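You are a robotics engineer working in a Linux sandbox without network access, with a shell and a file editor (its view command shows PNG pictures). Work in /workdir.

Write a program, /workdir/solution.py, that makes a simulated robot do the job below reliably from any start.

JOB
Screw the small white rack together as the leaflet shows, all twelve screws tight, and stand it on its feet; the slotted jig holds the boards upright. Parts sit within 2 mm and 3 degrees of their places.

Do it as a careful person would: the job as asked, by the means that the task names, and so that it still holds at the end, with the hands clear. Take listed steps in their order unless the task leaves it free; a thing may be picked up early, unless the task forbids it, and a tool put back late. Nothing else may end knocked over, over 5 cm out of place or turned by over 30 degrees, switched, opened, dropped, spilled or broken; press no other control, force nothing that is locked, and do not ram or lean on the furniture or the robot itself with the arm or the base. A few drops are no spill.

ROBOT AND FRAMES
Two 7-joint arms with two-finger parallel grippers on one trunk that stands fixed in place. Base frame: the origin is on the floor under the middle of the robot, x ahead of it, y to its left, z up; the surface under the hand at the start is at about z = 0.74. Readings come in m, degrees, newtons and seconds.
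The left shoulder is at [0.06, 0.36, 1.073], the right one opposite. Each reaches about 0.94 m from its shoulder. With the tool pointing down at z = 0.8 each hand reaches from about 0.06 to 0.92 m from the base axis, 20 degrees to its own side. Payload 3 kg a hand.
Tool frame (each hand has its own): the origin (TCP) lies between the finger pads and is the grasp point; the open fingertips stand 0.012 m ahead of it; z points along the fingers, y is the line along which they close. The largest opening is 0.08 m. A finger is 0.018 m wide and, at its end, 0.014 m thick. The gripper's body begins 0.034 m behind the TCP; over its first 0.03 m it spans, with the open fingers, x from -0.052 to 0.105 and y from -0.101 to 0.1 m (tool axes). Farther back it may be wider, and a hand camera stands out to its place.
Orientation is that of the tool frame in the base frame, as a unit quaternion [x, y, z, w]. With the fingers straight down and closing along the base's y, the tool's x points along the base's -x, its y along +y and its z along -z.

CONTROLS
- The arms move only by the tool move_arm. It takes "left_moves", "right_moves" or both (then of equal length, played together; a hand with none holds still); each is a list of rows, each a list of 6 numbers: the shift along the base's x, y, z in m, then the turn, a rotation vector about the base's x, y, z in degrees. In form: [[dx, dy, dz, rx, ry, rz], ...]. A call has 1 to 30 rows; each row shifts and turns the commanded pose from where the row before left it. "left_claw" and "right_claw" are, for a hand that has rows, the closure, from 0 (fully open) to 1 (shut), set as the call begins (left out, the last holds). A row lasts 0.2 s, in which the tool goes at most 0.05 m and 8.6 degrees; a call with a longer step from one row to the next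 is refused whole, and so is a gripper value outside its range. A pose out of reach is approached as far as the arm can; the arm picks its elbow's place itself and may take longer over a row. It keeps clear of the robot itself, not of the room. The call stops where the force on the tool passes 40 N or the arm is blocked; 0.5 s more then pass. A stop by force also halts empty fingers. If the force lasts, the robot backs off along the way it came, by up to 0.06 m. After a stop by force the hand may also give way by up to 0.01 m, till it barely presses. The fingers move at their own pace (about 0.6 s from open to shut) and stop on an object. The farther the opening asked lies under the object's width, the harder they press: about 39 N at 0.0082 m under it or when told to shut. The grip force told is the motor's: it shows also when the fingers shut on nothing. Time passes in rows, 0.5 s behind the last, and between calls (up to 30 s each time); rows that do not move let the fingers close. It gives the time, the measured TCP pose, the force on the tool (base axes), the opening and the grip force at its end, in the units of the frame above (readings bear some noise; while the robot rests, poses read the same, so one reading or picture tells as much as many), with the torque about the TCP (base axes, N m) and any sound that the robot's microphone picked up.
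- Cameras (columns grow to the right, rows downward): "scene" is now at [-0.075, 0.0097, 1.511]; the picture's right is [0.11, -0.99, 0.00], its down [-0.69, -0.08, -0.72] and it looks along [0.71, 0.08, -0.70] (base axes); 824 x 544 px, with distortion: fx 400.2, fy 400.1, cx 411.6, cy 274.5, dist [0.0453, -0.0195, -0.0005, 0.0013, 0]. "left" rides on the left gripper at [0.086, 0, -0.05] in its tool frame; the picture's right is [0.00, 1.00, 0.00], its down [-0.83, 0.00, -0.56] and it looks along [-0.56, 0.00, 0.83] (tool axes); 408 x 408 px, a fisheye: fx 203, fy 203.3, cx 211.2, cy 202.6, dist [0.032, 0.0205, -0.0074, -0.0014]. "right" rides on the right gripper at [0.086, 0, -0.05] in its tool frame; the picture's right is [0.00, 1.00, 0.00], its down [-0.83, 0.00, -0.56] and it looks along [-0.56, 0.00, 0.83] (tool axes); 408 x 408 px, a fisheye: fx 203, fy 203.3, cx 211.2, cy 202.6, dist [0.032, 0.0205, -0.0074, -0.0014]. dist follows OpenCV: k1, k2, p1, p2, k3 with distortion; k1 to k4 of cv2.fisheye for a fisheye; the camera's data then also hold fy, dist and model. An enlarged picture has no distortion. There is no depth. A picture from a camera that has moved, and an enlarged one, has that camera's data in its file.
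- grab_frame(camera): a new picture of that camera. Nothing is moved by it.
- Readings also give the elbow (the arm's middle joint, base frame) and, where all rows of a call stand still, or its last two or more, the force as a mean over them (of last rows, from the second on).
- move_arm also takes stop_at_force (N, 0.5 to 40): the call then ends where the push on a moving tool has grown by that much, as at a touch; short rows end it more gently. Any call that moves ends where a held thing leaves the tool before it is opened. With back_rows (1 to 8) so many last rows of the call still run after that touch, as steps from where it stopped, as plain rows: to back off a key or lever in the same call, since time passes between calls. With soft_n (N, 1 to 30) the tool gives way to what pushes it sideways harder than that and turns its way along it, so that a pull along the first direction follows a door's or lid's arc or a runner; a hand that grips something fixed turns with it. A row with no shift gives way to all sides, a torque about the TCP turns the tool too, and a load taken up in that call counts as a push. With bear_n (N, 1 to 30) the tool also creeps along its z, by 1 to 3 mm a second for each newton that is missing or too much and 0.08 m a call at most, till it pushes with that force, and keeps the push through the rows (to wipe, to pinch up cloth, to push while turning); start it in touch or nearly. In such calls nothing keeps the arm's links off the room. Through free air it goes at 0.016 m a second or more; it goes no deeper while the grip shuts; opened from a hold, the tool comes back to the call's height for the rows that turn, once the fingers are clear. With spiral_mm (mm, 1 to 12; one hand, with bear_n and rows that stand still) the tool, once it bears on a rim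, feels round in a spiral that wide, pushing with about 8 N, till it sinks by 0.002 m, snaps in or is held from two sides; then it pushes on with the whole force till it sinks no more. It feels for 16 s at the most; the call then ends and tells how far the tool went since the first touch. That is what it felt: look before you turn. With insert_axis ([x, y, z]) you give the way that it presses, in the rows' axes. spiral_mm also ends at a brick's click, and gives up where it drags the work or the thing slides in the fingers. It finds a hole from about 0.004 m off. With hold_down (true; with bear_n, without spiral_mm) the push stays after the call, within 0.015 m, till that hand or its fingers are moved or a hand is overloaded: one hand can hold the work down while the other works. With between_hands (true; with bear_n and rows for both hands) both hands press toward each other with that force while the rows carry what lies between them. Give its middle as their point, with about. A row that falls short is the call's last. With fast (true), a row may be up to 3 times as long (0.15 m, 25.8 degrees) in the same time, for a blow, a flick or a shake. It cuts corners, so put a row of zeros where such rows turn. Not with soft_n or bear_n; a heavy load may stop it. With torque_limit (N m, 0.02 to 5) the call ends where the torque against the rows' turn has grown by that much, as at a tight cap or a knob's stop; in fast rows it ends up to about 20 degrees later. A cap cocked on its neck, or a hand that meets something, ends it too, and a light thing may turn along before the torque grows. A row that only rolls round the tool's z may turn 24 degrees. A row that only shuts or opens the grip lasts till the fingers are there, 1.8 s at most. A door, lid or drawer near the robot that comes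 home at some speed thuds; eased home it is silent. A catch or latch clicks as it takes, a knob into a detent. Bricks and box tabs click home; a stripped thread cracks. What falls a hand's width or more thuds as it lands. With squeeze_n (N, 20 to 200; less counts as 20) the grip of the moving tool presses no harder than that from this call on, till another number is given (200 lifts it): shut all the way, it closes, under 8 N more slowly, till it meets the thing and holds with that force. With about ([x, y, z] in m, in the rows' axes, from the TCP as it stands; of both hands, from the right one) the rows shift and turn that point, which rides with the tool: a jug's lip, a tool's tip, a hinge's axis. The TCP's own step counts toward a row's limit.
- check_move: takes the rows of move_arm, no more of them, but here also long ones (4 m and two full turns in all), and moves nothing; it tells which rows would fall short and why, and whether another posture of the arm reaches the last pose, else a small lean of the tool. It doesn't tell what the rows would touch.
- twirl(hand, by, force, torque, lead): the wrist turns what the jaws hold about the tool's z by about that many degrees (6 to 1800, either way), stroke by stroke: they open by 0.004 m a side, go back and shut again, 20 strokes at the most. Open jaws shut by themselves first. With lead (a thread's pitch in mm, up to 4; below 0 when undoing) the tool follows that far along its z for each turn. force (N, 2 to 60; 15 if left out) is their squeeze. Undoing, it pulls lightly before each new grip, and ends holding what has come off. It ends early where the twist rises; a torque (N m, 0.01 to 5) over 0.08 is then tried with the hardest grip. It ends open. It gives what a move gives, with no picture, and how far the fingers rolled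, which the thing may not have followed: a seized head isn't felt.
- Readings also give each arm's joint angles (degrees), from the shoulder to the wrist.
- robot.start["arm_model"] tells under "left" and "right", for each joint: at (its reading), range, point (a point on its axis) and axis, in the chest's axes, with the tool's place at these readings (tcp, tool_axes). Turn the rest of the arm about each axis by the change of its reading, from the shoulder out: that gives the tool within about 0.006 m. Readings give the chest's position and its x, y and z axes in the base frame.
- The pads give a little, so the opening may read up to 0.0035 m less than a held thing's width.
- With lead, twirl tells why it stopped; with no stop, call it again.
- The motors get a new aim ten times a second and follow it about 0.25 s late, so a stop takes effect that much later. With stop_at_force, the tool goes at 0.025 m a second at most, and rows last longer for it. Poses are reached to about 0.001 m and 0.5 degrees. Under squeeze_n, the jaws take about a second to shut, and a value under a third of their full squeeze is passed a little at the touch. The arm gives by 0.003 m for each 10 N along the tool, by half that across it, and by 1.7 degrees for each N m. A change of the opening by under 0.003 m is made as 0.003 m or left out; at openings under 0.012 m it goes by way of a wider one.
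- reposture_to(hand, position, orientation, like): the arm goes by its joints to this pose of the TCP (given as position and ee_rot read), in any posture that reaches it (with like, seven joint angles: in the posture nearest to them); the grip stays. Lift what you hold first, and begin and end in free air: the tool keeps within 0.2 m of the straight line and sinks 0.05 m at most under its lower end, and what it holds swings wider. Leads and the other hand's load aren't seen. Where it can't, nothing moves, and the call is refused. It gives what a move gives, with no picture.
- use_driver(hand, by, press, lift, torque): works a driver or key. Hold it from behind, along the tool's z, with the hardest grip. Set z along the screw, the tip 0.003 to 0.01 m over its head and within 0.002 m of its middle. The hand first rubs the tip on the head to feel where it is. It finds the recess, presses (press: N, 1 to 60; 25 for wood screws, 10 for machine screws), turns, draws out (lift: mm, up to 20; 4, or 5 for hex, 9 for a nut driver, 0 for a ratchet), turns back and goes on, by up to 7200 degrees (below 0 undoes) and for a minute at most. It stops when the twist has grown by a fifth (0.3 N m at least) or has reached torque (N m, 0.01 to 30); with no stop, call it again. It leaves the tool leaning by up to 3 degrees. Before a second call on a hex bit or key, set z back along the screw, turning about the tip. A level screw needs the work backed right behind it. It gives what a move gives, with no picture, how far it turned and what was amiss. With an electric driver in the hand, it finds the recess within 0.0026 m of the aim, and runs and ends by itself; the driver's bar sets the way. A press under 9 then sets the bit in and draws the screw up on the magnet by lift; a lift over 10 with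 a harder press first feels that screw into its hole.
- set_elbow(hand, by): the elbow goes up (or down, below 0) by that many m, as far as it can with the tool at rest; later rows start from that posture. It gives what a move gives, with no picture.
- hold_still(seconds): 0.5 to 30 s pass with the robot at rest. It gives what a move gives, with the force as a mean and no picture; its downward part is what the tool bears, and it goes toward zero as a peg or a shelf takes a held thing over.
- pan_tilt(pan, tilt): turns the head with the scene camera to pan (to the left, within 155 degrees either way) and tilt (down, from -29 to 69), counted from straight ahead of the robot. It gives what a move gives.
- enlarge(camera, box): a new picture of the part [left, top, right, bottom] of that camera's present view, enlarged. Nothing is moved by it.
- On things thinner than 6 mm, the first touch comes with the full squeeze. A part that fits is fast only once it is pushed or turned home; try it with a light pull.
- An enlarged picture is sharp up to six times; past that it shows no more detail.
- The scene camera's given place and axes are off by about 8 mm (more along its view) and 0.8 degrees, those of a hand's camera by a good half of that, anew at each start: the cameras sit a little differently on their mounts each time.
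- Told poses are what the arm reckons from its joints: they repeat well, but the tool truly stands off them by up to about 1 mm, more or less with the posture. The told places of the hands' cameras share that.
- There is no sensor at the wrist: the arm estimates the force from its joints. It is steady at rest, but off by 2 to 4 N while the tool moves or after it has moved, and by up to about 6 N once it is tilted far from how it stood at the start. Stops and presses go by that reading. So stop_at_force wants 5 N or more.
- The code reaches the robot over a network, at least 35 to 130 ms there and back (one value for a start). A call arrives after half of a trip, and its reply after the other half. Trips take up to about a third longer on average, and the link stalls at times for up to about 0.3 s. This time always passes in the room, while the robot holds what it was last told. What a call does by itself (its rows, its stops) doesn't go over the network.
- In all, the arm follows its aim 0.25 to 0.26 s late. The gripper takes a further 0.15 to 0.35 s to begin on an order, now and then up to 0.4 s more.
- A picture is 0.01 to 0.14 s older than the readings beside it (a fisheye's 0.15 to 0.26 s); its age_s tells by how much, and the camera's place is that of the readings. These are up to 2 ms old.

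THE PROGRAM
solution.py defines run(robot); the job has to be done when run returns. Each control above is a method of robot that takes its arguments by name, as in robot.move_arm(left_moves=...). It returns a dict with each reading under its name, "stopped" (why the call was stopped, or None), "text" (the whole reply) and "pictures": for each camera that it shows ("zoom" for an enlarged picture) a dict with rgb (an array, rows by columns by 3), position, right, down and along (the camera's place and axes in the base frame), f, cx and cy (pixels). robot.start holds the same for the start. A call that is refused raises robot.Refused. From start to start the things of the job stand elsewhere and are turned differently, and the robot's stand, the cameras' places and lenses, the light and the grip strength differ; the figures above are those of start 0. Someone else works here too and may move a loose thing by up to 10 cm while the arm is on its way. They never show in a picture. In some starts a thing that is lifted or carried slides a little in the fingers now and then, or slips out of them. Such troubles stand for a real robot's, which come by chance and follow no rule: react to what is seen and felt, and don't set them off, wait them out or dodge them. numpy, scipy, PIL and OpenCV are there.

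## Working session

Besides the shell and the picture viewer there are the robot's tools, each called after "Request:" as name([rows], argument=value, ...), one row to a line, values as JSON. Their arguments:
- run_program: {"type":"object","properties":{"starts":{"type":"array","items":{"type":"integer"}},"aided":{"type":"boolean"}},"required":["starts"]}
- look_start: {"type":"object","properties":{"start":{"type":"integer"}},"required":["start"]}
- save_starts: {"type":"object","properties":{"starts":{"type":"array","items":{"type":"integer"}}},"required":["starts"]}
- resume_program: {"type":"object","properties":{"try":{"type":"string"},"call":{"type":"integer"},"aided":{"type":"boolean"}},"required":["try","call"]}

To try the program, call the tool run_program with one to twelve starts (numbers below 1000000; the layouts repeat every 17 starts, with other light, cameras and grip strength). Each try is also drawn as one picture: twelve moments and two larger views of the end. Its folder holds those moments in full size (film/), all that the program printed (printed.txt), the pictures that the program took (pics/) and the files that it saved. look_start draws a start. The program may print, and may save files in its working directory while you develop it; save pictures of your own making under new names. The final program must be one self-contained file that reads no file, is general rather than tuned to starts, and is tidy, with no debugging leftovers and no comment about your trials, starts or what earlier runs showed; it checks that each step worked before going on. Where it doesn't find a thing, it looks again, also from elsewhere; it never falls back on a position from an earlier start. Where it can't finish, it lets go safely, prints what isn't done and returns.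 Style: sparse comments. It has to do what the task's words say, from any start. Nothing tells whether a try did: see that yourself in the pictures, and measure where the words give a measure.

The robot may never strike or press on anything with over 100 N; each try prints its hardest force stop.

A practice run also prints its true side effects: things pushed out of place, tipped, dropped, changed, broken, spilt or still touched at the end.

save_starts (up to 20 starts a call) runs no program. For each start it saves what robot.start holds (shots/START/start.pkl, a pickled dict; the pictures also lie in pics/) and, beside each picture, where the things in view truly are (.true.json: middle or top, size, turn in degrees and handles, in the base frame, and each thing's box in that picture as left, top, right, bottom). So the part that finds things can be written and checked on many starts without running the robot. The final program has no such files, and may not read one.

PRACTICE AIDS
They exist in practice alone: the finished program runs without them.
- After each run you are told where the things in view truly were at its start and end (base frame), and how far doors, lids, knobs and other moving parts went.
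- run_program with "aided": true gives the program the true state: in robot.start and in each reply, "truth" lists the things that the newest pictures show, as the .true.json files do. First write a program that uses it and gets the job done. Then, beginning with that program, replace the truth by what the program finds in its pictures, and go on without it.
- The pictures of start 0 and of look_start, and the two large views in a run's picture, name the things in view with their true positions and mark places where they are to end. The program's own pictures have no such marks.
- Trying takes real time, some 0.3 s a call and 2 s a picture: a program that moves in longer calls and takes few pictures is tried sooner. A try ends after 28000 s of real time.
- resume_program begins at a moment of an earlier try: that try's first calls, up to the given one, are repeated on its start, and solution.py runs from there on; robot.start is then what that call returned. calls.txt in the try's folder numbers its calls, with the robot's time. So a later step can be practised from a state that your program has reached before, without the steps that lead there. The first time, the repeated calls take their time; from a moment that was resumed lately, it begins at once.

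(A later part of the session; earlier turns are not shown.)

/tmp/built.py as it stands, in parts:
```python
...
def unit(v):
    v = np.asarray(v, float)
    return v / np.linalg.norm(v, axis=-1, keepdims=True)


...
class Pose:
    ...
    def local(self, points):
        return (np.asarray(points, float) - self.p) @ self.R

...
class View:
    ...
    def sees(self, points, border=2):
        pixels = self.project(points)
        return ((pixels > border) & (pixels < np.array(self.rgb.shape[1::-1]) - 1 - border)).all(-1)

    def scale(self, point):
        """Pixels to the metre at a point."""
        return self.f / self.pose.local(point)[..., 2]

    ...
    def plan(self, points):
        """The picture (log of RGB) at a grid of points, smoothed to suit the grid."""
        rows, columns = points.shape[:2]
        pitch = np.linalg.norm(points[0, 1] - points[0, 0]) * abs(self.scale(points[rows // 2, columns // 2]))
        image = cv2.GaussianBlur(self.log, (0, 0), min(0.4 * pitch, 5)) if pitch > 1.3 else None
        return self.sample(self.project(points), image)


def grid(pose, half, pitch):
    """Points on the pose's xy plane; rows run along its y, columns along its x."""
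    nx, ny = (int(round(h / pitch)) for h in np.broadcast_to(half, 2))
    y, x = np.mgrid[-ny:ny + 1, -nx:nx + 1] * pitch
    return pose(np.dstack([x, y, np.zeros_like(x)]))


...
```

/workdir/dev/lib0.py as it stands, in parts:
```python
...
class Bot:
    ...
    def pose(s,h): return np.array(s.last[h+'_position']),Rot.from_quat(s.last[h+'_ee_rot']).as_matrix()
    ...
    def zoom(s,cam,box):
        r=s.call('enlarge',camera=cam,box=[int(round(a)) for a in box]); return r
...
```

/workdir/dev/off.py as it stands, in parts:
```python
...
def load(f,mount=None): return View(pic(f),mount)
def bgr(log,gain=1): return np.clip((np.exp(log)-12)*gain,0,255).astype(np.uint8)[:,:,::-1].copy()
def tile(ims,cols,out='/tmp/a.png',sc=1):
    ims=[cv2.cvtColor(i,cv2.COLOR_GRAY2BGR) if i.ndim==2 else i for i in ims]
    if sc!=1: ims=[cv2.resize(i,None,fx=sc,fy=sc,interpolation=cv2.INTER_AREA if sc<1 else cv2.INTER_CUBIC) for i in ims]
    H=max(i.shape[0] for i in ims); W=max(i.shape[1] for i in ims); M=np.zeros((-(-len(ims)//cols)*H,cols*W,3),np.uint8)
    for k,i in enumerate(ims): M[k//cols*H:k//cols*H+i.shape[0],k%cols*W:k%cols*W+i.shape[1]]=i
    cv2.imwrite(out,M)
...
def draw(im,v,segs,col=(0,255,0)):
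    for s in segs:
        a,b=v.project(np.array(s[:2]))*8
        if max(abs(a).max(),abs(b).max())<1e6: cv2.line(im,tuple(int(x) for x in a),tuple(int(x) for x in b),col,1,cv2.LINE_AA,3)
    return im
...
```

```bash
cd /workdir; ls runs/049*/ -d; ls runs | tail -15; cat /tmp/v.py; cat dev/off.py
```

```text
runs/049_start51/
runs/049_start52/
runs/049_start53/
runs/049_start54/
runs/049_start56/
runs/049_start57/
runs/049_start58/
runs/049_start61/
runs/049_start62/
runs/049_start64/
runs/049_start66/
runs/049_start67/
046_start20
047_start20
048_start20
049_start51
049_start52
049_start53
049_start54
049_start56
049_start57
049_start58
049_start61
049_start62
049_start64
049_start66
049_start67
exec(open('/workdir/dev/off.py').read())
run=glob.glob(f'/workdir/runs/{sys.argv[1]}')[0]; ns=list(map(int,sys.argv[2].split(','))); word=sys.argv[3] if len(sys.argv)>3 else None
L=pickle.load(open(f'{run}/log.pkl','rb')); fs=sorted(glob.glob(f'{run}/pics/*zoom.png'),key=lambda f:int(os.path.basename(f).split('_')[0]))[-len(L):]
ims=[]
for l,f in zip(L,fs):
    if l['n'] in ns:
        im=cv2.imread(f); im=cv2.resize(im,(int(400*im.shape[1]/im.shape[0]),400),interpolation=cv2.INTER_AREA); cv2.putText(im,str(l['n']),(5,20),0,0.7,(0,255,255),2); ims.append(im)
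        if word: print(l['n'],[(t['centre'],t.get('yaw'),t.get('tilt')) for t in l['truth'] or [] if any(w in t['name'] for w in word.split(',')) and 'size' in t])
tile(ims,3)
import sys,glob,json,pickle,time,os
src=''.join(open(f).read() for f in sorted(glob.glob('/workdir/src/[a-y]_*.py')))
open('/tmp/built.py','w').write(src); exec(compile(src,'/tmp/built.py','exec'))
np.set_printoptions(precision=4,suppress=True,linewidth=170)
def pic(f):
    z=json.load(open(f[:-4]+'.json')); z['rgb']=cv2.imread(f)[:,:,::-1].copy(); return z
def load(f,mount=None): return View(pic(f),mount)
def bgr(log,gain=1): return np.clip((np.exp(log)-12)*gain,0,255).astype(np.uint8)[:,:,::-1].copy()
def tile(ims,cols,out='/tmp/a.png',sc=1):
    ims=[cv2.cvtColor(i,cv2.COLOR_GRAY2BGR) if i.ndim==2 else i for i in ims]
    if sc!=1: ims=[cv2.resize(i,None,fx=sc,fy=sc,interpolation=cv2.INTER_AREA if sc<1 else cv2.INTER_CUBIC) for i in ims]
    H=max(i.shape[0] for i in ims); W=max(i.shape[1] for i in ims); M=np.zeros((-(-len(ims)//cols)*H,cols*W,3),np.uint8)
    for k,i in enumerate(ims): M[k//cols*H:k//cols*H+i.shape[0],k%cols*W:k%cols*W+i.shape[1]]=i
    cv2.imwrite(out,M)
def truth(layout):
    T={}
    for c in('scene','left','right'):
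        for t in json.load(open(f'/workdir/shots/{layout}/pics/000_{c}.true.json'))['things']: T[(t['name'],tuple(t['centre']))]=t
    return list(T.values())
def draw(im,v,segs,col=(0,255,0)):
    for s in segs:
        a,b=v.project(np.array(s[:2]))*8
        if max(abs(a).max(),abs(b).max())<1e6: cv2.line(im,tuple(int(x) for x in a),tuple(int(x) for x in b),col,1,cv2.LINE_AA,3)
    return im
exec(open('/workdir/dev/rec.py').read())
class _Dummy:
    start={}; Refused=Exception
def ck(f): return restore(_Dummy(),open(f,'rb').read())
def runviews(run):
    """[(log entry, View)] of a run folder"""
    L=pickle.load(open(f'{run}/log.pkl','rb')); fs=sorted(glob.glob(f'{run}/pics/*zoom.png'),key=lambda f:int(os.path.basename(f).split('_')[0]))
    fs=fs[-len(L):] if len(fs)>len(L) else fs; out=[]
    for l,f in zip(L,fs):
        if l['cam']=='scene': v=load(f); v.pose=v.pose@Pose(**l['mount'])
        else: v=load(f,Pose(**l['mount']))
        l['file']=f; out.append((l,v))
    return out
```

```bash
cd /workdir; tail -32 runs/049_start52/notes.txt | cut -c1-200; cat runs/049_start52/printed.txt | tail -12 | cut -c1-200
```

```text
1077.2 #801 holes second frame 0 0.0 [0.7161 0.2581 0.7719] [-0.08 -0.15 -4.02]
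1079.1 #803 holes second frame 3 0.75 [0.7167 0.287  0.7719] [ 0.    0.   -5.37]
1079.1 #803 holes second frame 0 0.0 [0.8141 0.2721 0.7719] [ 0.    0.   -7.02]
1079.1 #803 holes second frame 0 0.0 [0.6321 0.2921 0.7719] [ 0.    0.   -5.02]
1081.2 #807 holes second frame 0 0.0 [0.7161 0.2581 0.7719] [-0.08 -0.15 -4.02]
1083.9 #810 holes second frame 7 0.58 [0.715  0.2856 0.7719] [ 0.    0.   -6.98]
1083.9 #810 holes second frame 4 0.5 [0.8094 0.2739 0.7719] [ 0.    0.   -5.68]
1083.9 #810 holes second frame 5 0.62 [0.6161 0.2977 0.7719] [ 0.    0.   -7.21]
1085.9 #811 elbow [ -1.  -28.4 -21.8 147.1 -11.8  59.8 -14.5] [-17.4 -26.4  -6.4 147.1  -3.5  59.  -21.3] [-24.056  -26.3099   0.0886 147.1209   0.0457  59.189  -24.    ] [0.5725 0.6328 0.0924]
1088.8 #815 holes second frame 0 0.0 [0.7161 0.2581 0.7719] [-0.08 -0.15 -4.02]
1090.7 #817 holes second frame 3 0.75 [0.7169 0.2853 0.7719] [ 0.    0.   -5.55]
1090.7 #817 holes second frame 0 0.0 [0.8141 0.2721 0.7719] [ 0.    0.   -7.02]
1090.7 #817 holes second frame 0 0.0 [0.6341 0.2941 0.7719] [ 0.    0.   -7.02]
1092.8 #821 holes second frame 0 0.0 [0.7161 0.2581 0.7719] [-0.08 -0.15 -4.02]
1092.8 #821 cannot find the second frame again; trying again
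1095.5 #825 edges boards 195 0.71 [0.6138 0.02   0.9241] [ -0.    -0.   -90.36]
1095.5 #825 holes boards 14 1.0 [0.6138 0.0198 0.9241] [ -0.    -0.   -90.26]
1095.5 #825 holes at [ 0.0355  0.3542 -0.4366  0.0016  0.1263 -0.006   0.0651 -0.1704 -0.132   0.0732 -0.1371 -0.1963]
1097.6 #829 aim (np.float64(1.0), 10) [0.0997 0.1902 0.    ] 0.043224601194921775
1100.4 #833 holes second frame 0 0.0 [0.7161 0.2581 0.7719] [-0.08 -0.15 -4.02]
1102.2 #835 holes second frame 4 1.0 [0.7164 0.2857 0.7719] [ 0.    0.   -5.46]
1102.2 #835 holes second frame 4 1.0 [0.6169 0.2952 0.7719] [ 0.    0.   -5.46]
1102.2 #835 holes second frame 0 0.0 [0.8141 0.2721 0.7719] [ 0.    0.   -7.02]
1104.3 #839 holes second frame 0 0.0 [0.7161 0.2581 0.7719] [-0.08 -0.15 -4.02]
1107.0 #842 holes second frame 7 0.58 [0.715  0.2855 0.7719] [ 0.    0.   -6.98]
1107.0 #842 holes second frame 4 0.5 [0.8083 0.2724 0.7719] [ 0.    0.   -7.21]
1107.0 #842 holes second frame 5 0.62 [0.6161 0.2977 0.7719] [ 0.    0.   -7.24]
1110.7 #846 holes second frame 0 0.0 [0.7161 0.2581 0.7719] [-0.08 -0.15 -4.02]
1112.8 #848 holes second frame 3 0.75 [0.717  0.2868 0.7719] [ 0.    0.   -5.35]
1112.8 #848 holes second frame 0 0.0 [0.8141 0.2721 0.7719] [ 0.    0.   -7.02]
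1112.8 #848 holes second frame 0 0.0 [0.6321 0.2921 0.7719] [ 0.    0.   -5.02]
1114.8 #852 holes second frame 0 0.0 [0.7161 0.2581 0.7719] [-0.08 -0.15 -4.02]
Traceback (most recent call last):
  File "solution.py", line 1141, in persist
    return step(*arguments)
  File "solution.py", line 2293, in <lambda>
    ('lay the second frame on the boards', lambda: self.lay_frame(self.frames[1]), 4),
                                                   ~~~~~~~~~~~~~~^^^^^^^^^^^^^^^^
  File "solution.py", line 1462, in lay_frame
    self.sight(arm, frame, FROM_ABOVE, FREE)
    ~~~~~~~~~~^^^^^^^^^^^^^^^^^^^^^^^^^^^^^^
  File "solution.py", line 1308, in sight
    raise Trouble(f'cannot find the {thing.shape.name} again')
<run_path>.Trouble: cannot find the second frame again
```

```bash
cd /workdir; python /tmp/v.py 049_start52 831,832,833,835,842,846 frame; grep -n "second frame" runs/049_start52/notes.txt | head -8 | cut -c1-150
```

```text
831 []
832 []
833 []
835 []
842 []
846 []
15:  84.7 #71 holes second frame 4 1.0 [0.7283 0.2731 0.7735] [ 0.15 -0.37 -4.63]
16:  86.7 #73 holes second frame 4 1.0 [0.715  0.257  0.7721] [ 0.    0.   -4.07]
17:  86.7 #73 holes second frame 4 1.0 [0.6152 0.2641 0.7721] [ 0.    0.   -4.07]
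18:  86.7 #73 holes second frame 0 0.0 [0.814  0.25   0.7721] [ 0.  0. -4.]
19:  88.8 #77 holes second frame 4 1.0 [0.7223 0.2568 0.7713] [  0.1   -0.01 -14.2 ]
20:  91.5 #80 holes second frame 14 1.0 [0.7141 0.2597 0.7721] [ 0.    0.   -4.02]
21:  91.5 #80 holes second frame 8 1.0 [0.6145 0.2667 0.7721] [ 0.    0.   -3.98]
22:  91.5 #80 holes second frame 3 0.75 [0.7861 0.2646 0.7721] [ 0.    0.   -3.75]
```

View /tmp/a.png

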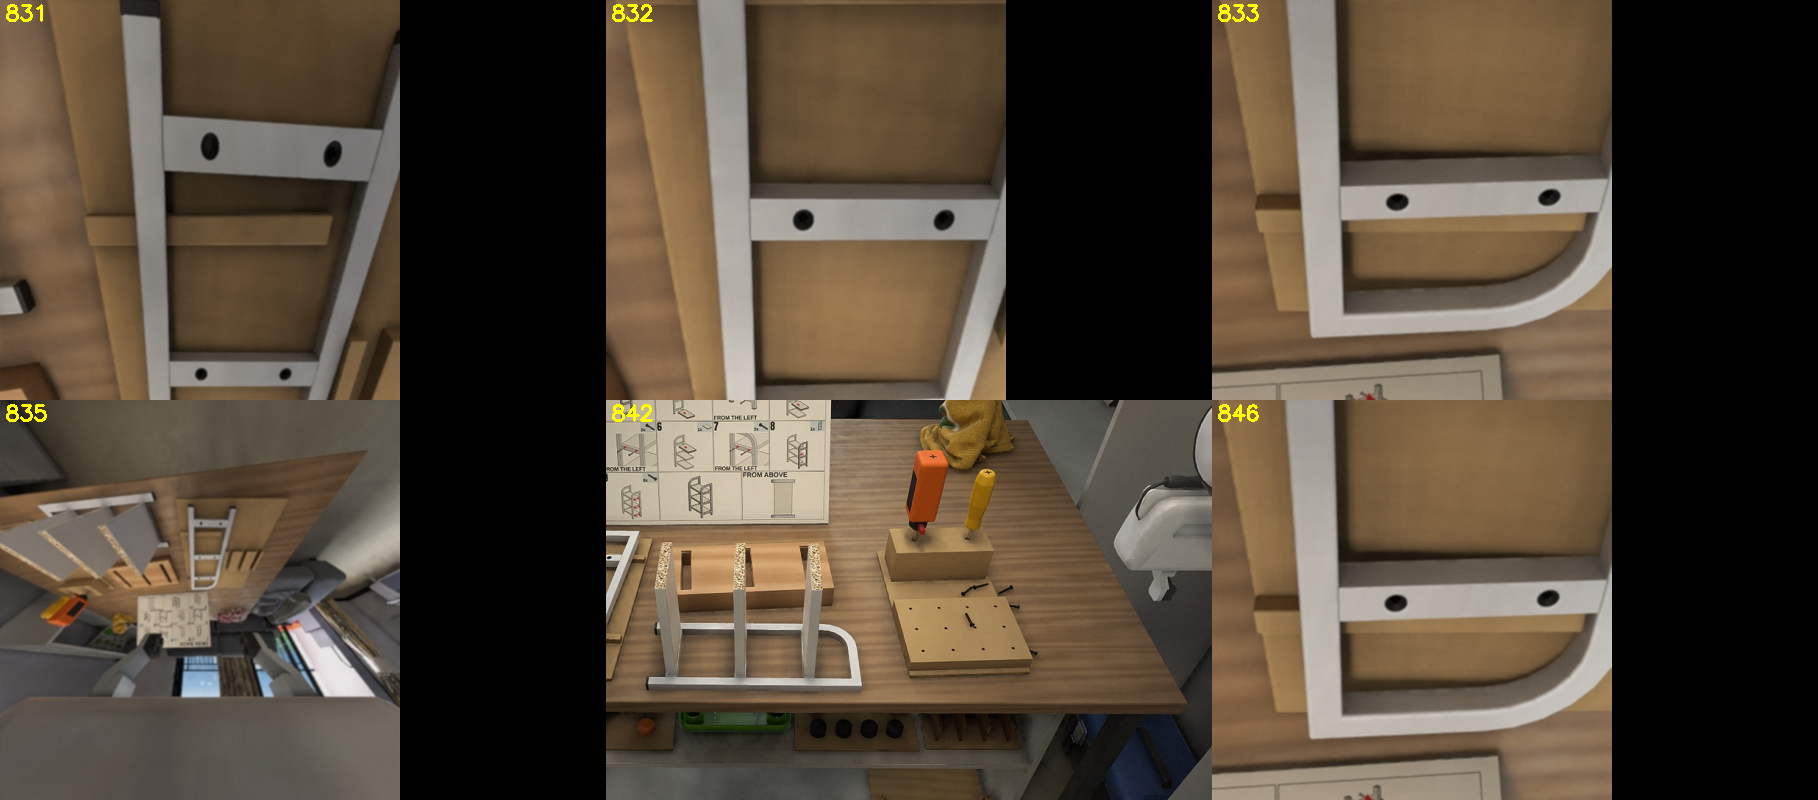

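```bash
cd /workdir; for s in 56 66; do echo == $s; awk '/STEP 8/,0' runs/049_start$s/notes.txt | grep -E "stud|seat|pressed|run|again|STEP|misses| in [0-9-]" | tail -42 | cut -c1-150; done
```

```text
== 56
1440.9 #1059 in 13.196735194347164 0.013
1474.0 #1084 in 12.496089011348687 0.013
1481.1 #1089 the screw has rolled; trying again
1506.6 #1109 in 12.826265551266424 0.013
1539.9 #1134 in 13.604394158366894 0.013
1567.7 #1153 stud 0 [ 0.573  -1.8747  0.    ] [ 1.4261 -0.1738 12.2924]
1572.8 #1158 seat [-0.6939  0.2876 -1.9174] [-0.4  1.9  2.1]
1579.7 #1160 run 9.525382385247138 [ 0.2  1.7 22.6] [-0.02, 0.04, 0.16]
1585.5 #1167 stud 0 [-1.438  -0.7596  0.    ] [-0.2274 -0.5795  9.8459]
1585.5 #1167 the screw does not go home; trying again
1588.2 #1171 stud 0 [ 0.3098 -0.4866  0.    ] [-0.2846 -0.5717  9.9061]
1594.7 #1177 seat [-0.4551  0.6345  1.051 ] [0.5 2.2 2.3]
1601.5 #1184 seat [ -2.9365  -0.7521 -10.5572] [0.3 1.2 2.2]
1608.1 #1190 seat [1.8483 2.2177 1.046 ] [0.7 2.  2.4]
1614.8 #1197 seat [ -1.9821   2.603  -10.5195] [0.7 3.1 1.7]
1619.9 #1201 seat [ -0.766   -1.8832 -10.3043] [0.4 1.8 1.6]
1625.0 #1205 seat [ -2.8142   0.9385 -10.2307] [1.7 1.5 2.3]
1631.3 #1211 seat [  0.5994  -0.7204 -10.0461] [-0.2  0.3 -3.8]
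1638.8 #1218 seat [ 0.4089  2.6532 -9.9011] [2.3 2.  3. ]
1646.2 #1225 seat [ -1.6211  -2.6633 -10.6066] [1.  2.5 2.5]
1647.8 #1226 the bit does not find the recess; trying again
1651.0 #1230 stud 0 [ 0.4384 -0.9223  0.    ] [-0.2007 -0.4283  9.6988]
1655.1 #1233 seat [  0.1286   0.3284 -10.0136] [0.7 1.7 2.9]
1662.6 #1240 seat [ -1.4883  -0.2945 -10.1425] [1.6 1.3 3.1]
1668.9 #1246 seat [  1.3099   0.9735 -10.1044] [2.2 2.8 3.2]
1676.6 #1253 seat [  0.2977   2.1153 -10.5269] [2.1 2.5 2.1]
1681.7 #1257 seat [ -0.1906  -0.7984 -10.0964] [2.3 2.  2.9]
1689.2 #1264 seat [ -2.7811   2.2831 -10.4965] [0.8 2.8 2.7]
1694.3 #1268 seat [  2.2312  -0.1897 -10.5015] [0.5 1.7 2.3]
1701.8 #1275 seat [  0.7673   3.2458 -10.2321] [1.2 1.9 2.7]
1708.2 #1281 seat [ -1.6556  -1.1177 -10.3881] [0.1 2.8 3.1]
1709.8 #1282 the bit does not find the recess; trying again
1713.0 #1286 stud 0 [-0.1428  0.0032  0.    ] [-0.1823 -0.3598  9.6056]
1719.4 #1292 seat [ -0.6043  -0.0027 -10.2555] [0.5 1.5 3. ]
1726.9 #1299 seat [ -1.7875  -0.1368 -10.3512] [1.2 0.9 3.3]
1733.2 #1305 seat [  0.6914   1.3846 -10.8225] [0.8 0.4 2.6]
1740.7 #1312 seat [ -0.6193   2.1062 -10.625 ] [1.8 1.8 2.9]
1748.2 #1319 seat [  0.7951  -1.0193 -10.6401] [1.4 2.3 2.9]
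1754.5 #1325 seat [ -2.7253   1.9189 -10.5299] [0.9 2.7 1.9]
1761.0 #1331 seat [  3.0899  -0.3142 -10.4277] [2.3 2.5 3.2]
1768.5 #1338 seat [  0.8858   3.1951 -10.2191] [2.3 3.  2.5]
1776.0 #1345 seat [ -1.4174  -1.3874 -10.7011] [1.6 3.7 1.6]
== 66
 709.2 #523 STEP 8 screw it down cpu 68 wall 23:57:35
 740.6 #546 in 12.114198013476463 0.013
 771.2 #571 in 14.06299671051281 0.013
 780.0 #578 the screw has rolled; trying again
 806.5 #599 in 13.594754675017473 0.013
 837.8 #623 in 12.905977503718248 0.013
 870.7 #648 in 13.940698243259941 0.013
 903.8 #673 in 13.683302785079121 0.013
 927.7 #688 stud 0 [2.6563 1.4191 0.    ] [ 0.5641  1.3273 12.427 ]
 934.2 #694 seat [ 0.5331  0.2225 -1.1499] [-1.4 -1.2  3.6]
 940.1 #700 seat [-1.3379 -0.7502 -1.0507] [-0.4 -0.9  2.6]
 947.3 #707 seat [ 1.8056  0.481  -6.9422] [-0.6 -0.7  4. ]
 954.3 #709 run -2.575645645332081 [-0.8 -0.9 25. ] [0.21, -0.13, 0.25]
 962.2 #716 stud 0 [-0.1086  0.0527  0.    ] [ 0.1578 -0.5823 12.3983]
 962.2 #716 the screw does not go home; trying again
 965.1 #720 stud 0 [ 0.1592 -0.2497  0.    ] [ 0.1579 -0.596  12.4265]
 969.1 #723 seat [ 0.0398  0.8606 -2.1243] [-0.8 -0.5  3.5]
 976.1 #725 run -4.125766290205335 [-0.7 -1.5 22.5] [0.29, -0.11, 0.32]
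 982.5 #732 stud 0 [ 0.0559 -0.0904  0.    ] [-0.578   0.9936 12.4324]
 982.5 #732 the screw does not go home; trying again
 985.4 #736 stud 0 [ 0.8863 -0.0619  0.    ] [-0.569   1.0057 12.4425]
 991.9 #742 seat [  1.0673   0.0446 -11.6622] [-1.   0.2 -2.1]
 998.4 #748 seat [-2.3227 -0.4373 -3.3595] [-0.2 -0.8  2.1]
1005.4 #750 run -5.159363975576148 [-2.  -1.3 27. ] [0.28, -0.35, 0.31]
1013.2 #757 stud 0 [-0.0963 -0.221   0.    ] [-0.4819 -0.2004 12.5367]
1013.2 #757 the screw does not go home; trying again
1016.0 #761 stud 0 [ 0.4256 -0.265   0.    ] [-0.4981 -0.2141 12.5485]
1021.3 #766 seat [  0.2165  -0.3061 -16.6431] [-0.7  0.2 -1.1]
1028.3 #772 seat [ -1.2911  -0.6549 -17.2371] [-0.6 -0.2 -3.5]
1033.9 #776 seat [  0.9121  -0.0949 -12.413 ] [-0.1  0.7 -2.5]
1040.7 #782 seat [  0.0852   1.7547 -17.2945] [-0.6 -0.1 -1.7]
1048.9 #789 seat [  0.785   -2.03   -17.1197] [-0.8  0.2 -3.4]
1055.8 #795 seat [ -1.5197   1.2209 -13.045 ] [ 0.8 -1.3 -2.8]
1061.3 #799 seat [  1.5866  -0.8282 -13.1407] [-2.3 -1.2 -1.9]
1066.8 #803 seat [  2.0851   2.1834 -15.9441] [-0.8 -0.2 -1.9]
1073.7 #809 seat [ -1.4836  -2.8013 -12.9502] [-0.4 -1.  -3.4]
```

```bash
cd /workdir; cat > /tmp/w.py <<'EOF'
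exec(open('/workdir/dev/off.py').read())
ims=[]
for spec in sys.argv[1:]:
    r,ns=spec.split(':'); ns=list(map(int,ns.split(',')))
    run=glob.glob(f'/workdir/runs/{r}')[0]
    L=pickle.load(open(f'{run}/log.pkl','rb')); fs=sorted(glob.glob(f'{run}/pics/*zoom.png'),key=lambda f:int(os.path.basename(f).split('_')[0]))[-len(L):]
    for l,f in zip(L,fs):
        if l['n'] in ns:
            v=load(f,Pose(**l['mount'])); im=cv2.imread(f)
            for name,p,R in l['things']:
                if name=='driver':
                    P=Pose(p,R); draw(im,v,[P([[0,0,0],[0,0,0.08]])])
            tr=[t for t in l['truth'] or [] if 'driver' in t['name'] or 'screwd' in t['name']]
            print(r,l['n'],[(t['name'],t['centre'],t.get('yaw'),t.get('tilt')) for t in tr if 'size' in t],[ (p+R[:,2]*0.11).round(4) for n,p,R in l['things'] if n=='driver'])
            im=cv2.resize(im,(400,400),interpolation=cv2.INTER_AREA); cv2.putText(im,str(l['n']),(5,20),0,0.7,(0,255,255),2); ims.append(im)
tile(ims,4)
EOF
python /tmp/w.py 049_start66:686,688,714,716 049_start56:1151,1153,1165,1167
```

```text
049_start66 686 [('electric cross screwdriver', [0.659, -0.17, 1.116], -81.0, 1), ('cross screwdriver', [0.825, -0.343, 0.843], -90.0, 1)] [array([ 0.6615, -0.1688,  1.0716])]
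049_start66 688 [('electric cross screwdriver', [0.648, -0.101, 1.116], -81.0, 1), ('cross screwdriver', [0.825, -0.343, 0.843], -90.0, 1)] [array([ 0.6501, -0.0995,  1.0716])]
049_start66 714 [('electric cross screwdriver', [0.649, -0.1, 1.118], -81.0, 1), ('cross screwdriver', [0.825, -0.343, 0.843], -90.0, 1)] [array([ 0.6513, -0.0983,  1.0727])]
049_start66 716 [('electric cross screwdriver', [0.66, -0.169, 1.118], -81.0, 1), ('cross screwdriver', [0.825, -0.343, 0.843], -90.0, 1)] [array([ 0.663 , -0.1676,  1.0725])]
049_start56 1151 [('electric cross screwdriver', [0.674, 0.109, 1.121], -63.0, 1)] [array([0.671 , 0.1063, 1.0788])]
049_start56 1153 [('electric cross screwdriver', [0.642, 0.171, 1.121], -63.0, 1)] [array([0.6398, 0.1683, 1.0786])]
049_start56 1165 [('electric cross screwdriver', [0.641, 0.17, 1.121], -63.0, 2)] [array([0.6398, 0.1674, 1.0786])]
049_start56 1167 [('electric cross screwdriver', [0.673, 0.107, 1.122], -63.0, 2)] [array([0.6712, 0.1042, 1.0783])]
```

View /tmp/a.png

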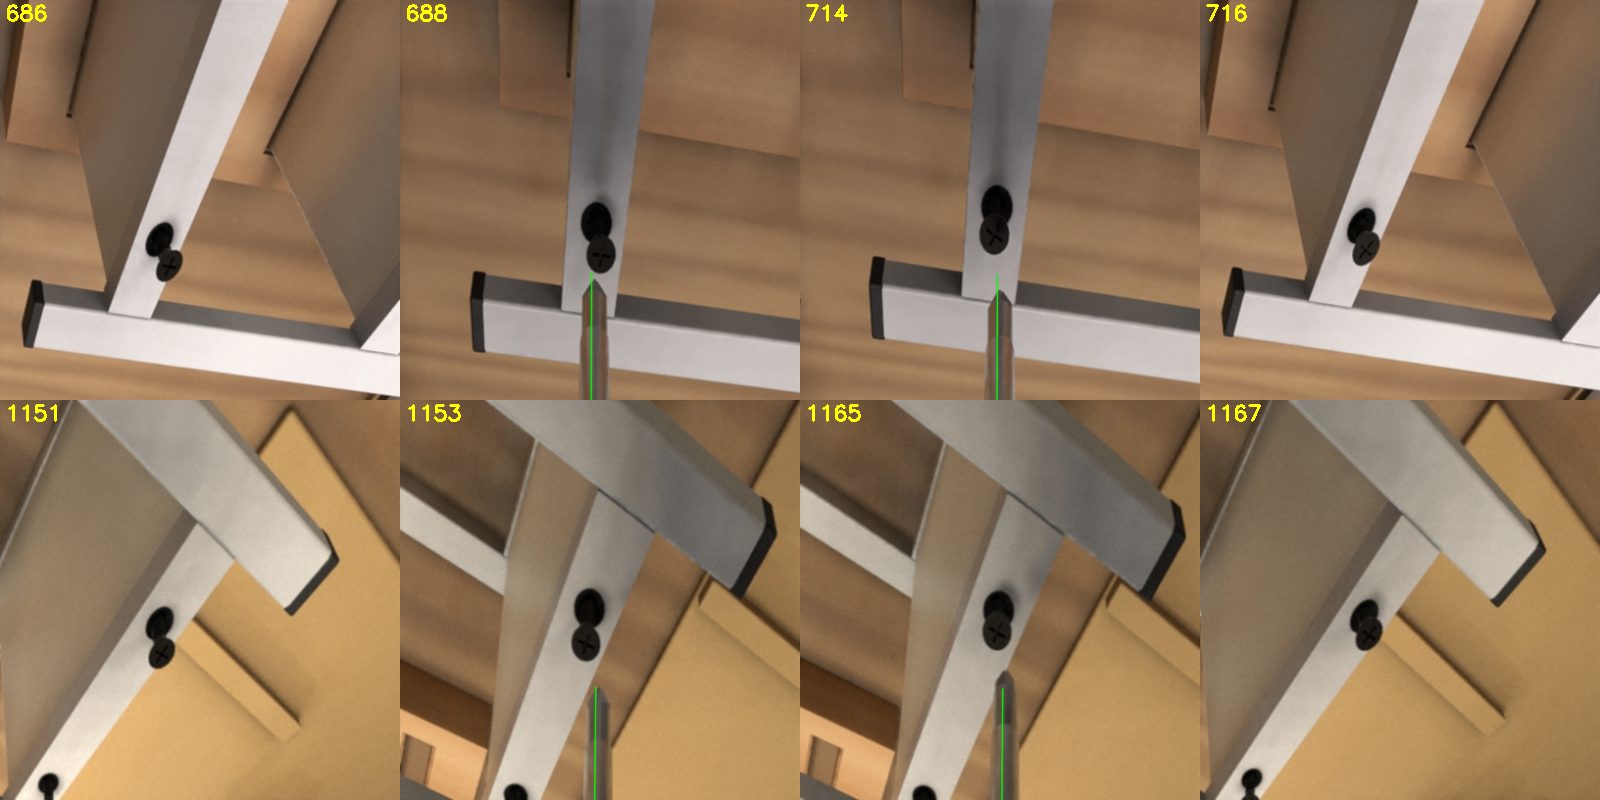

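```bash
cd /workdir; for s in 52 54 56 61; do echo == $s; grep -E " seat | pressed | run |stud" runs/049_start$s/notes.txt | head -75 | python -c "
import sys,re
out=[]
for l in sys.stdin:
    w=l.split(); nums=[float(x) for x in re.findall(r'-?\d+\.\d*',l.split(w[2],1)[1])]
    if w[2]=='stud':
        if nums[5]>5: out.append('\n%s h%.1f'%(w[1],nums[5]))
        else: out.append('=> %.1f'%nums[5])
    elif w[2]=='run': out.append('r%.1f'%nums[0])
    else: out.append('%s(%.1f %.1f %.1f)'%(w[2][0],*nums[:3]))
print(' '.join(out))
" | cut -c1-190; done
```

```text
== 52

#588 h13.3 s(-1.1 -0.6 -2.9) r-3.4 r-3.5 => -1.0 
#605 h13.4 s(-1.0 0.7 -3.0) r-3.3 r-3.4 => 0.4 
#622 h13.3 s(-0.8 -0.2 -3.5) r-3.3 r-3.4 => 0.5 
#642 h13.4 s(0.0 1.4 -3.4) r-3.6 r-3.8 => 0.5 
#661 h13.3 s(0.1 -0.9 -3.8) r-3.6 r-3.7 => 0.3 
#678 h13.7 s(0.7 1.4 -3.7) r-3.4 r-3.4 => 0.0
== 54

#704 h12.1 s(-1.7 0.8 -0.1) s(-1.7 -0.2 0.4) s(2.1 0.4 -6.3) r-0.9 
#726 h12.2 
#730 h12.3 s(-0.1 0.1 -0.1) s(-2.4 0.3 -0.6) s(0.9 0.0 -0.3) s(0.5 1.4 0.2) s(0.3 -1.4 -0.0) s(-2.2 1.0 -2.6) r-3.6 r-3.9 => -0.2 
#776 h12.5 s(-1.4 -0.9 -0.3) s(-1.4 -0.3 -0.5) s(0.6 0.7 -0.1) s(-0.6 1.1 -1.0) s(0.4 -1.0 0.2) s(-1.3 1.2 -0.8) s(2.2 -0.9 0.1) s(2.5 3.6 0.0) s(-1.6 -2.1 0.2) 
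#831 h12.2 s(-0.9 0.1 -1.9) r-3.1 r-3.1 => -0.3 
#851 h12.4 s(-0.4 -0.5 -0.5) s(-2.1 -0.2 -2.4) r-3.5 r-3.7 => -0.3 
#875 h12.3 s(0.1 -0.1 -0.2) s(-0.5 -0.6 0.2) s(-0.0 0.1 0.0) s(-0.5 0.2 -2.1) r-3.2 r-3.3 => -0.3 
#904 h12.5 s(0.0 -0.4 -2.6) r-3.7 r-3.8 => -0.4 
#923 h12.0 s(-0.7 -0.7 -2.0) r-3.3 r-3.3 => -0.4 
#1210 h12.4 s(0.9 0.4 -0.9) s(-0.1 -1.0 -2.3) r-3.6 r-3.6 => -0.3 
#1231 h12.2 s(-0.3 -0.2 -0.3) s(-0.5 -0.5 -2.6) r-3.7 r-3.8 => -0.4 
#1254 h12.4 s(-0.3 0.6 -0.7) s(-1.3 -0.2 -2.3) r-3.4 r-3.5 => -0.1 
#1278 h12.5 s(-0.2 -0.3 -0.9)
== 56

#722 h12.1 s(-1.0 0.6 -2.0) r-3.2 r-3.4 => -0.4 
#742 h12.1 s(-0.1 1.9 -2.1) r-3.6 r-4.1 r-4.6 r-5.0 r-5.3 => -0.2 
#765 h12.2 s(1.4 0.5 -2.9) r-4.5 r-4.8 => -0.4 
#788 h12.1 s(0.7 -0.1 -2.8) r-3.6 r-3.9 => -0.3 
#811 h12.6 s(1.6 0.2 -2.8) r-3.5 r-3.7 => -0.4 
#834 h13.6 s(1.6 2.2 -3.7) r-3.5 r-3.5 => -0.8 
#1153 h12.3 s(-0.7 0.3 -1.9) r9.5 
#1167 h9.8 
#1171 h9.9 s(-0.5 0.6 1.1) s(-2.9 -0.8 -10.6) s(1.8 2.2 1.0) s(-2.0 2.6 -10.5) s(-0.8 -1.9 -10.3) s(-2.8 0.9 -10.2) s(0.6 -0.7 -10.0) s(0.4 2.7 -9.9) s(-1.6 -2.7 -10.6) 
#1230 h9.7 s(0.1 0.3 -10.0) s(-1.5 -0.3 -10.1) s(1.3 1.0 -10.1) s(0.3 2.1 -10.5) s(-0.2 -0.8 -10.1) s(-2.8 2.3 -10.5) s(2.2 -0.2 -10.5) s(0.8 3.2 -10.2) s(-1.7 -1.1 -10.4) 
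#1286 h9.6 s(-0.6 -0.0 -10.3) s(-1.8 -0.1 -10.4) s(0.7 1.4 -10.8) s(-0.6 2.1 -10.6) s(0.8 -1.0 -10.6) s(-2.7 1.9 -10.5) s(3.1 -0.3 -10.4) s(0.9 3.2 -10.2) s(-1.4 -1.4 -10.7)
== 61

#570 h16.0 s(0.4 0.0 -4.5) p(-1.2 -0.3 8.5) r-3.7 r-3.9 => 0.7 
#593 h13.5 s(-0.0 1.5 -3.8) r-4.0 r-4.2 => 0.2 
#613 h13.3 s(0.0 -0.0 -3.3) r-3.4 r-3.6 => 0.8 
#632 h13.6 s(0.9 0.2 -3.9) r-4.0 r-4.3 r-4.5 => 1.4 
#653 h13.3 s(0.3 -1.9 -3.1) r-3.3 r-3.4 => 0.6 
#673 h13.7 s(0.1 0.7 -2.5) r-3.8 r-3.8 => 0.2 
#1016 h13.4 s(0.3 -0.4 -2.2) r-3.5 r-3.8 => 0.0 
#1036 h13.5 s(-0.4 -0.3 -4.0) r-4.2 r-4.5 r-4.9 r-5.2 => 0.7 
#1058 h13.4 s(-0.0 0.0 -3.0) r-3.0 r-3.2 => 0.8 
#1076 h13.5 s(-0.1 -0.1 -3.7) r-4.0 r-4.3 r-4.5 => 1.2 
#1105 h13.5 s(-0.1 -0.2 -1.5) r-3.4 r-3.4 => 0.9 
#1125 h13.5 s(-0.2 -0.7 -4.2) r-4.1 r-4.1 => 0.7
```

```bash
cd /workdir; ls runs/049_start66 | head -30 | tr '\n' ' '; cat > /tmp/bits.py <<'EOF'
exec(open('/workdir/dev/off.py').read())
out=[]
for run in sorted(glob.glob('/workdir/runs/04[789]_*')):
    if not os.path.exists(f'{run}/log.pkl'): continue
    L=pickle.load(open(f'{run}/log.pkl','rb')); fs=sorted(glob.glob(f'{run}/pics/*zoom.png'),key=lambda f:int(os.path.basename(f).split('_')[0]))[-len(L):]
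    ns=[int(l.split()[1][1:]) for l in open(f'{run}/notes.txt') if ' stud ' in l]
    for l,f in zip(L,fs):
        if l['n'] in ns or l['n']+2 in ns:
            v=load(f,Pose(**l['mount']))
            P=[Pose(p,R) for name,p,R in l['things'] if name=='driver'][0]
            if v.sees(P.p,20): out.append((os.path.basename(run),l['n'],f,l['mount'],P.__dict__))
pickle.dump(out,open('/tmp/bits.pkl','wb')); print(len(out))
ims=[]
for r,n,f,m,P in out[::max(1,len(out)//24)][:24]:
    v=load(f,Pose(**m)); P=Pose(**P)
    eye=unit(P.local(v.pose.p)); side=unit(np.cross(Z,eye)); 
    G=P@Pose(Z*0.006,np.c_[side,Z,np.cross(side,Z)])
    ims.append(bgr(v.plan(grid(G,(0.008,0.02),0.0001)),1.2))
tile(ims,12)
print(v.rgb.shape,v.f,v.scale(P.p))
EOF
python /tmp/bits.py
```

```text
calls.txt ck_1.pkl ck_2.pkl ck_3.pkl ck_4.pkl ck_5.pkl ck_6.pkl ck_7.pkl ck_8.pkl film film.png log.pkl notes.txt pics printed.txt solution.py 93
(408, 408, 3) 618.7 4040.3485012445326
```

View /tmp/a.png

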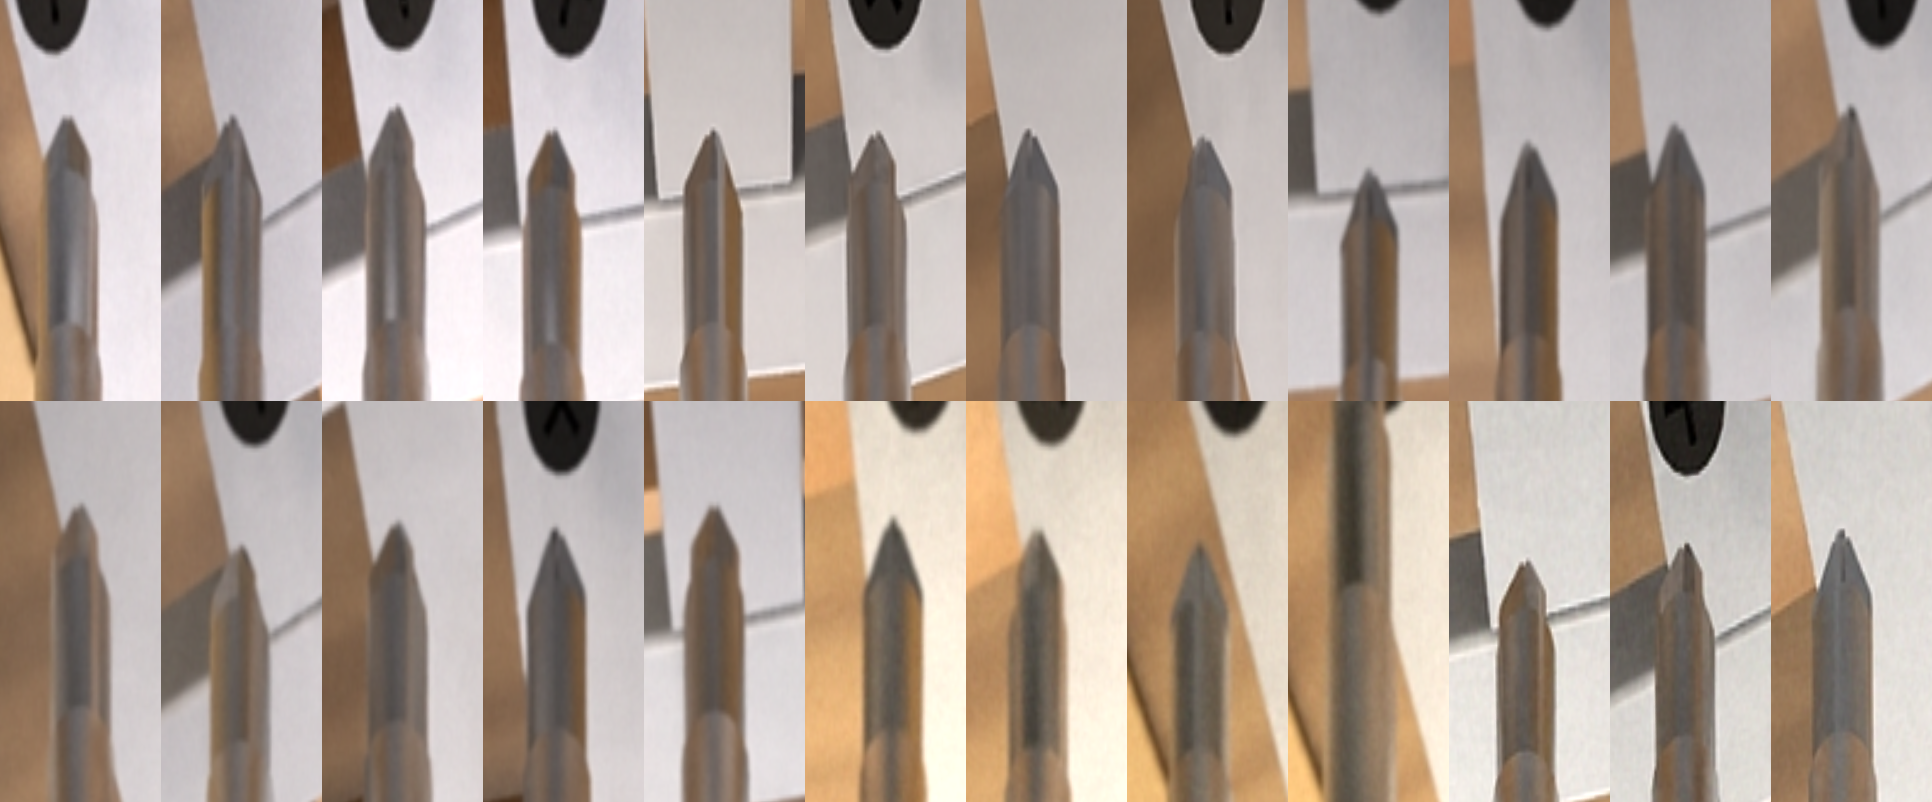

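```bash
cd /workdir; cat > /tmp/bit2.py <<'EOF'
exec(open('/workdir/dev/off.py').read())
BIT_RADIUS=0.0029
def find_bit(view, pose, pitch=0.0002):
    """The ray to the point of a bit near the pose that shows dark before the white frame, or None."""
    side = unit(np.cross(Z, pose.local(view.pose.p)))
    points = grid(pose @ Pose(R=np.c_[side, Z, np.cross(side, Z)]), (0.011, 0.026), pitch)
    plan = cv2.GaussianBlur(view.plan(points)[..., 2], (0, 0), 1)
    y, x = np.mgrid[-15:50, -25:26] * pitch
    outside = abs(x) - np.minimum(0.0003 + 0.42 * y, BIT_RADIUS)
    shares = []
    for sign in (-1, 1):
        light, dark = ((sign * x >= 0) & (y < 0.0065) & (abs(outside - band) < 0.0006) for band in (0.0006, -0.0006))
        dark &= y > 0
        shares.append(cv2.matchTemplate(plan, np.float32(light / light.sum() - dark / dark.sum()), cv2.TM_CCORR))
    score = np.sqrt(np.maximum(shares[0], 0) * np.maximum(shares[1], 0))
    _, contrast, _, (column, row) = cv2.minMaxLoc(score)
    return points[row + 15, column + 25], contrast
D=pickle.load(open('/tmp/bits.pkl','rb')); ims=[]
for r,n,f,m,P in D:
    v=load(f,Pose(**m)); P=Pose(**P)
    p,c=find_bit(v,P)
    eye=unit(P.local(v.pose.p)); side=unit(np.cross(Z,eye)); 
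    G=Pose(p,P.R)@Pose(Z*0.003,np.c_[side,Z,np.cross(side,Z)])
    im=bgr(v.plan(grid(G,(0.006,0.012),0.00015)),1.2); cv2.circle(im,(40,60),2,(0,0,255),-1); cv2.putText(im,'%.2f'%c,(2,12),0,0.45,(255,0,0),1); cv2.putText(im,r[-2:],(2,155),0,0.45,(255,0,0),1)
    ims.append(im)
tile(ims,20)
EOF
python /tmp/bit2.py
```

```text
(no output)
```

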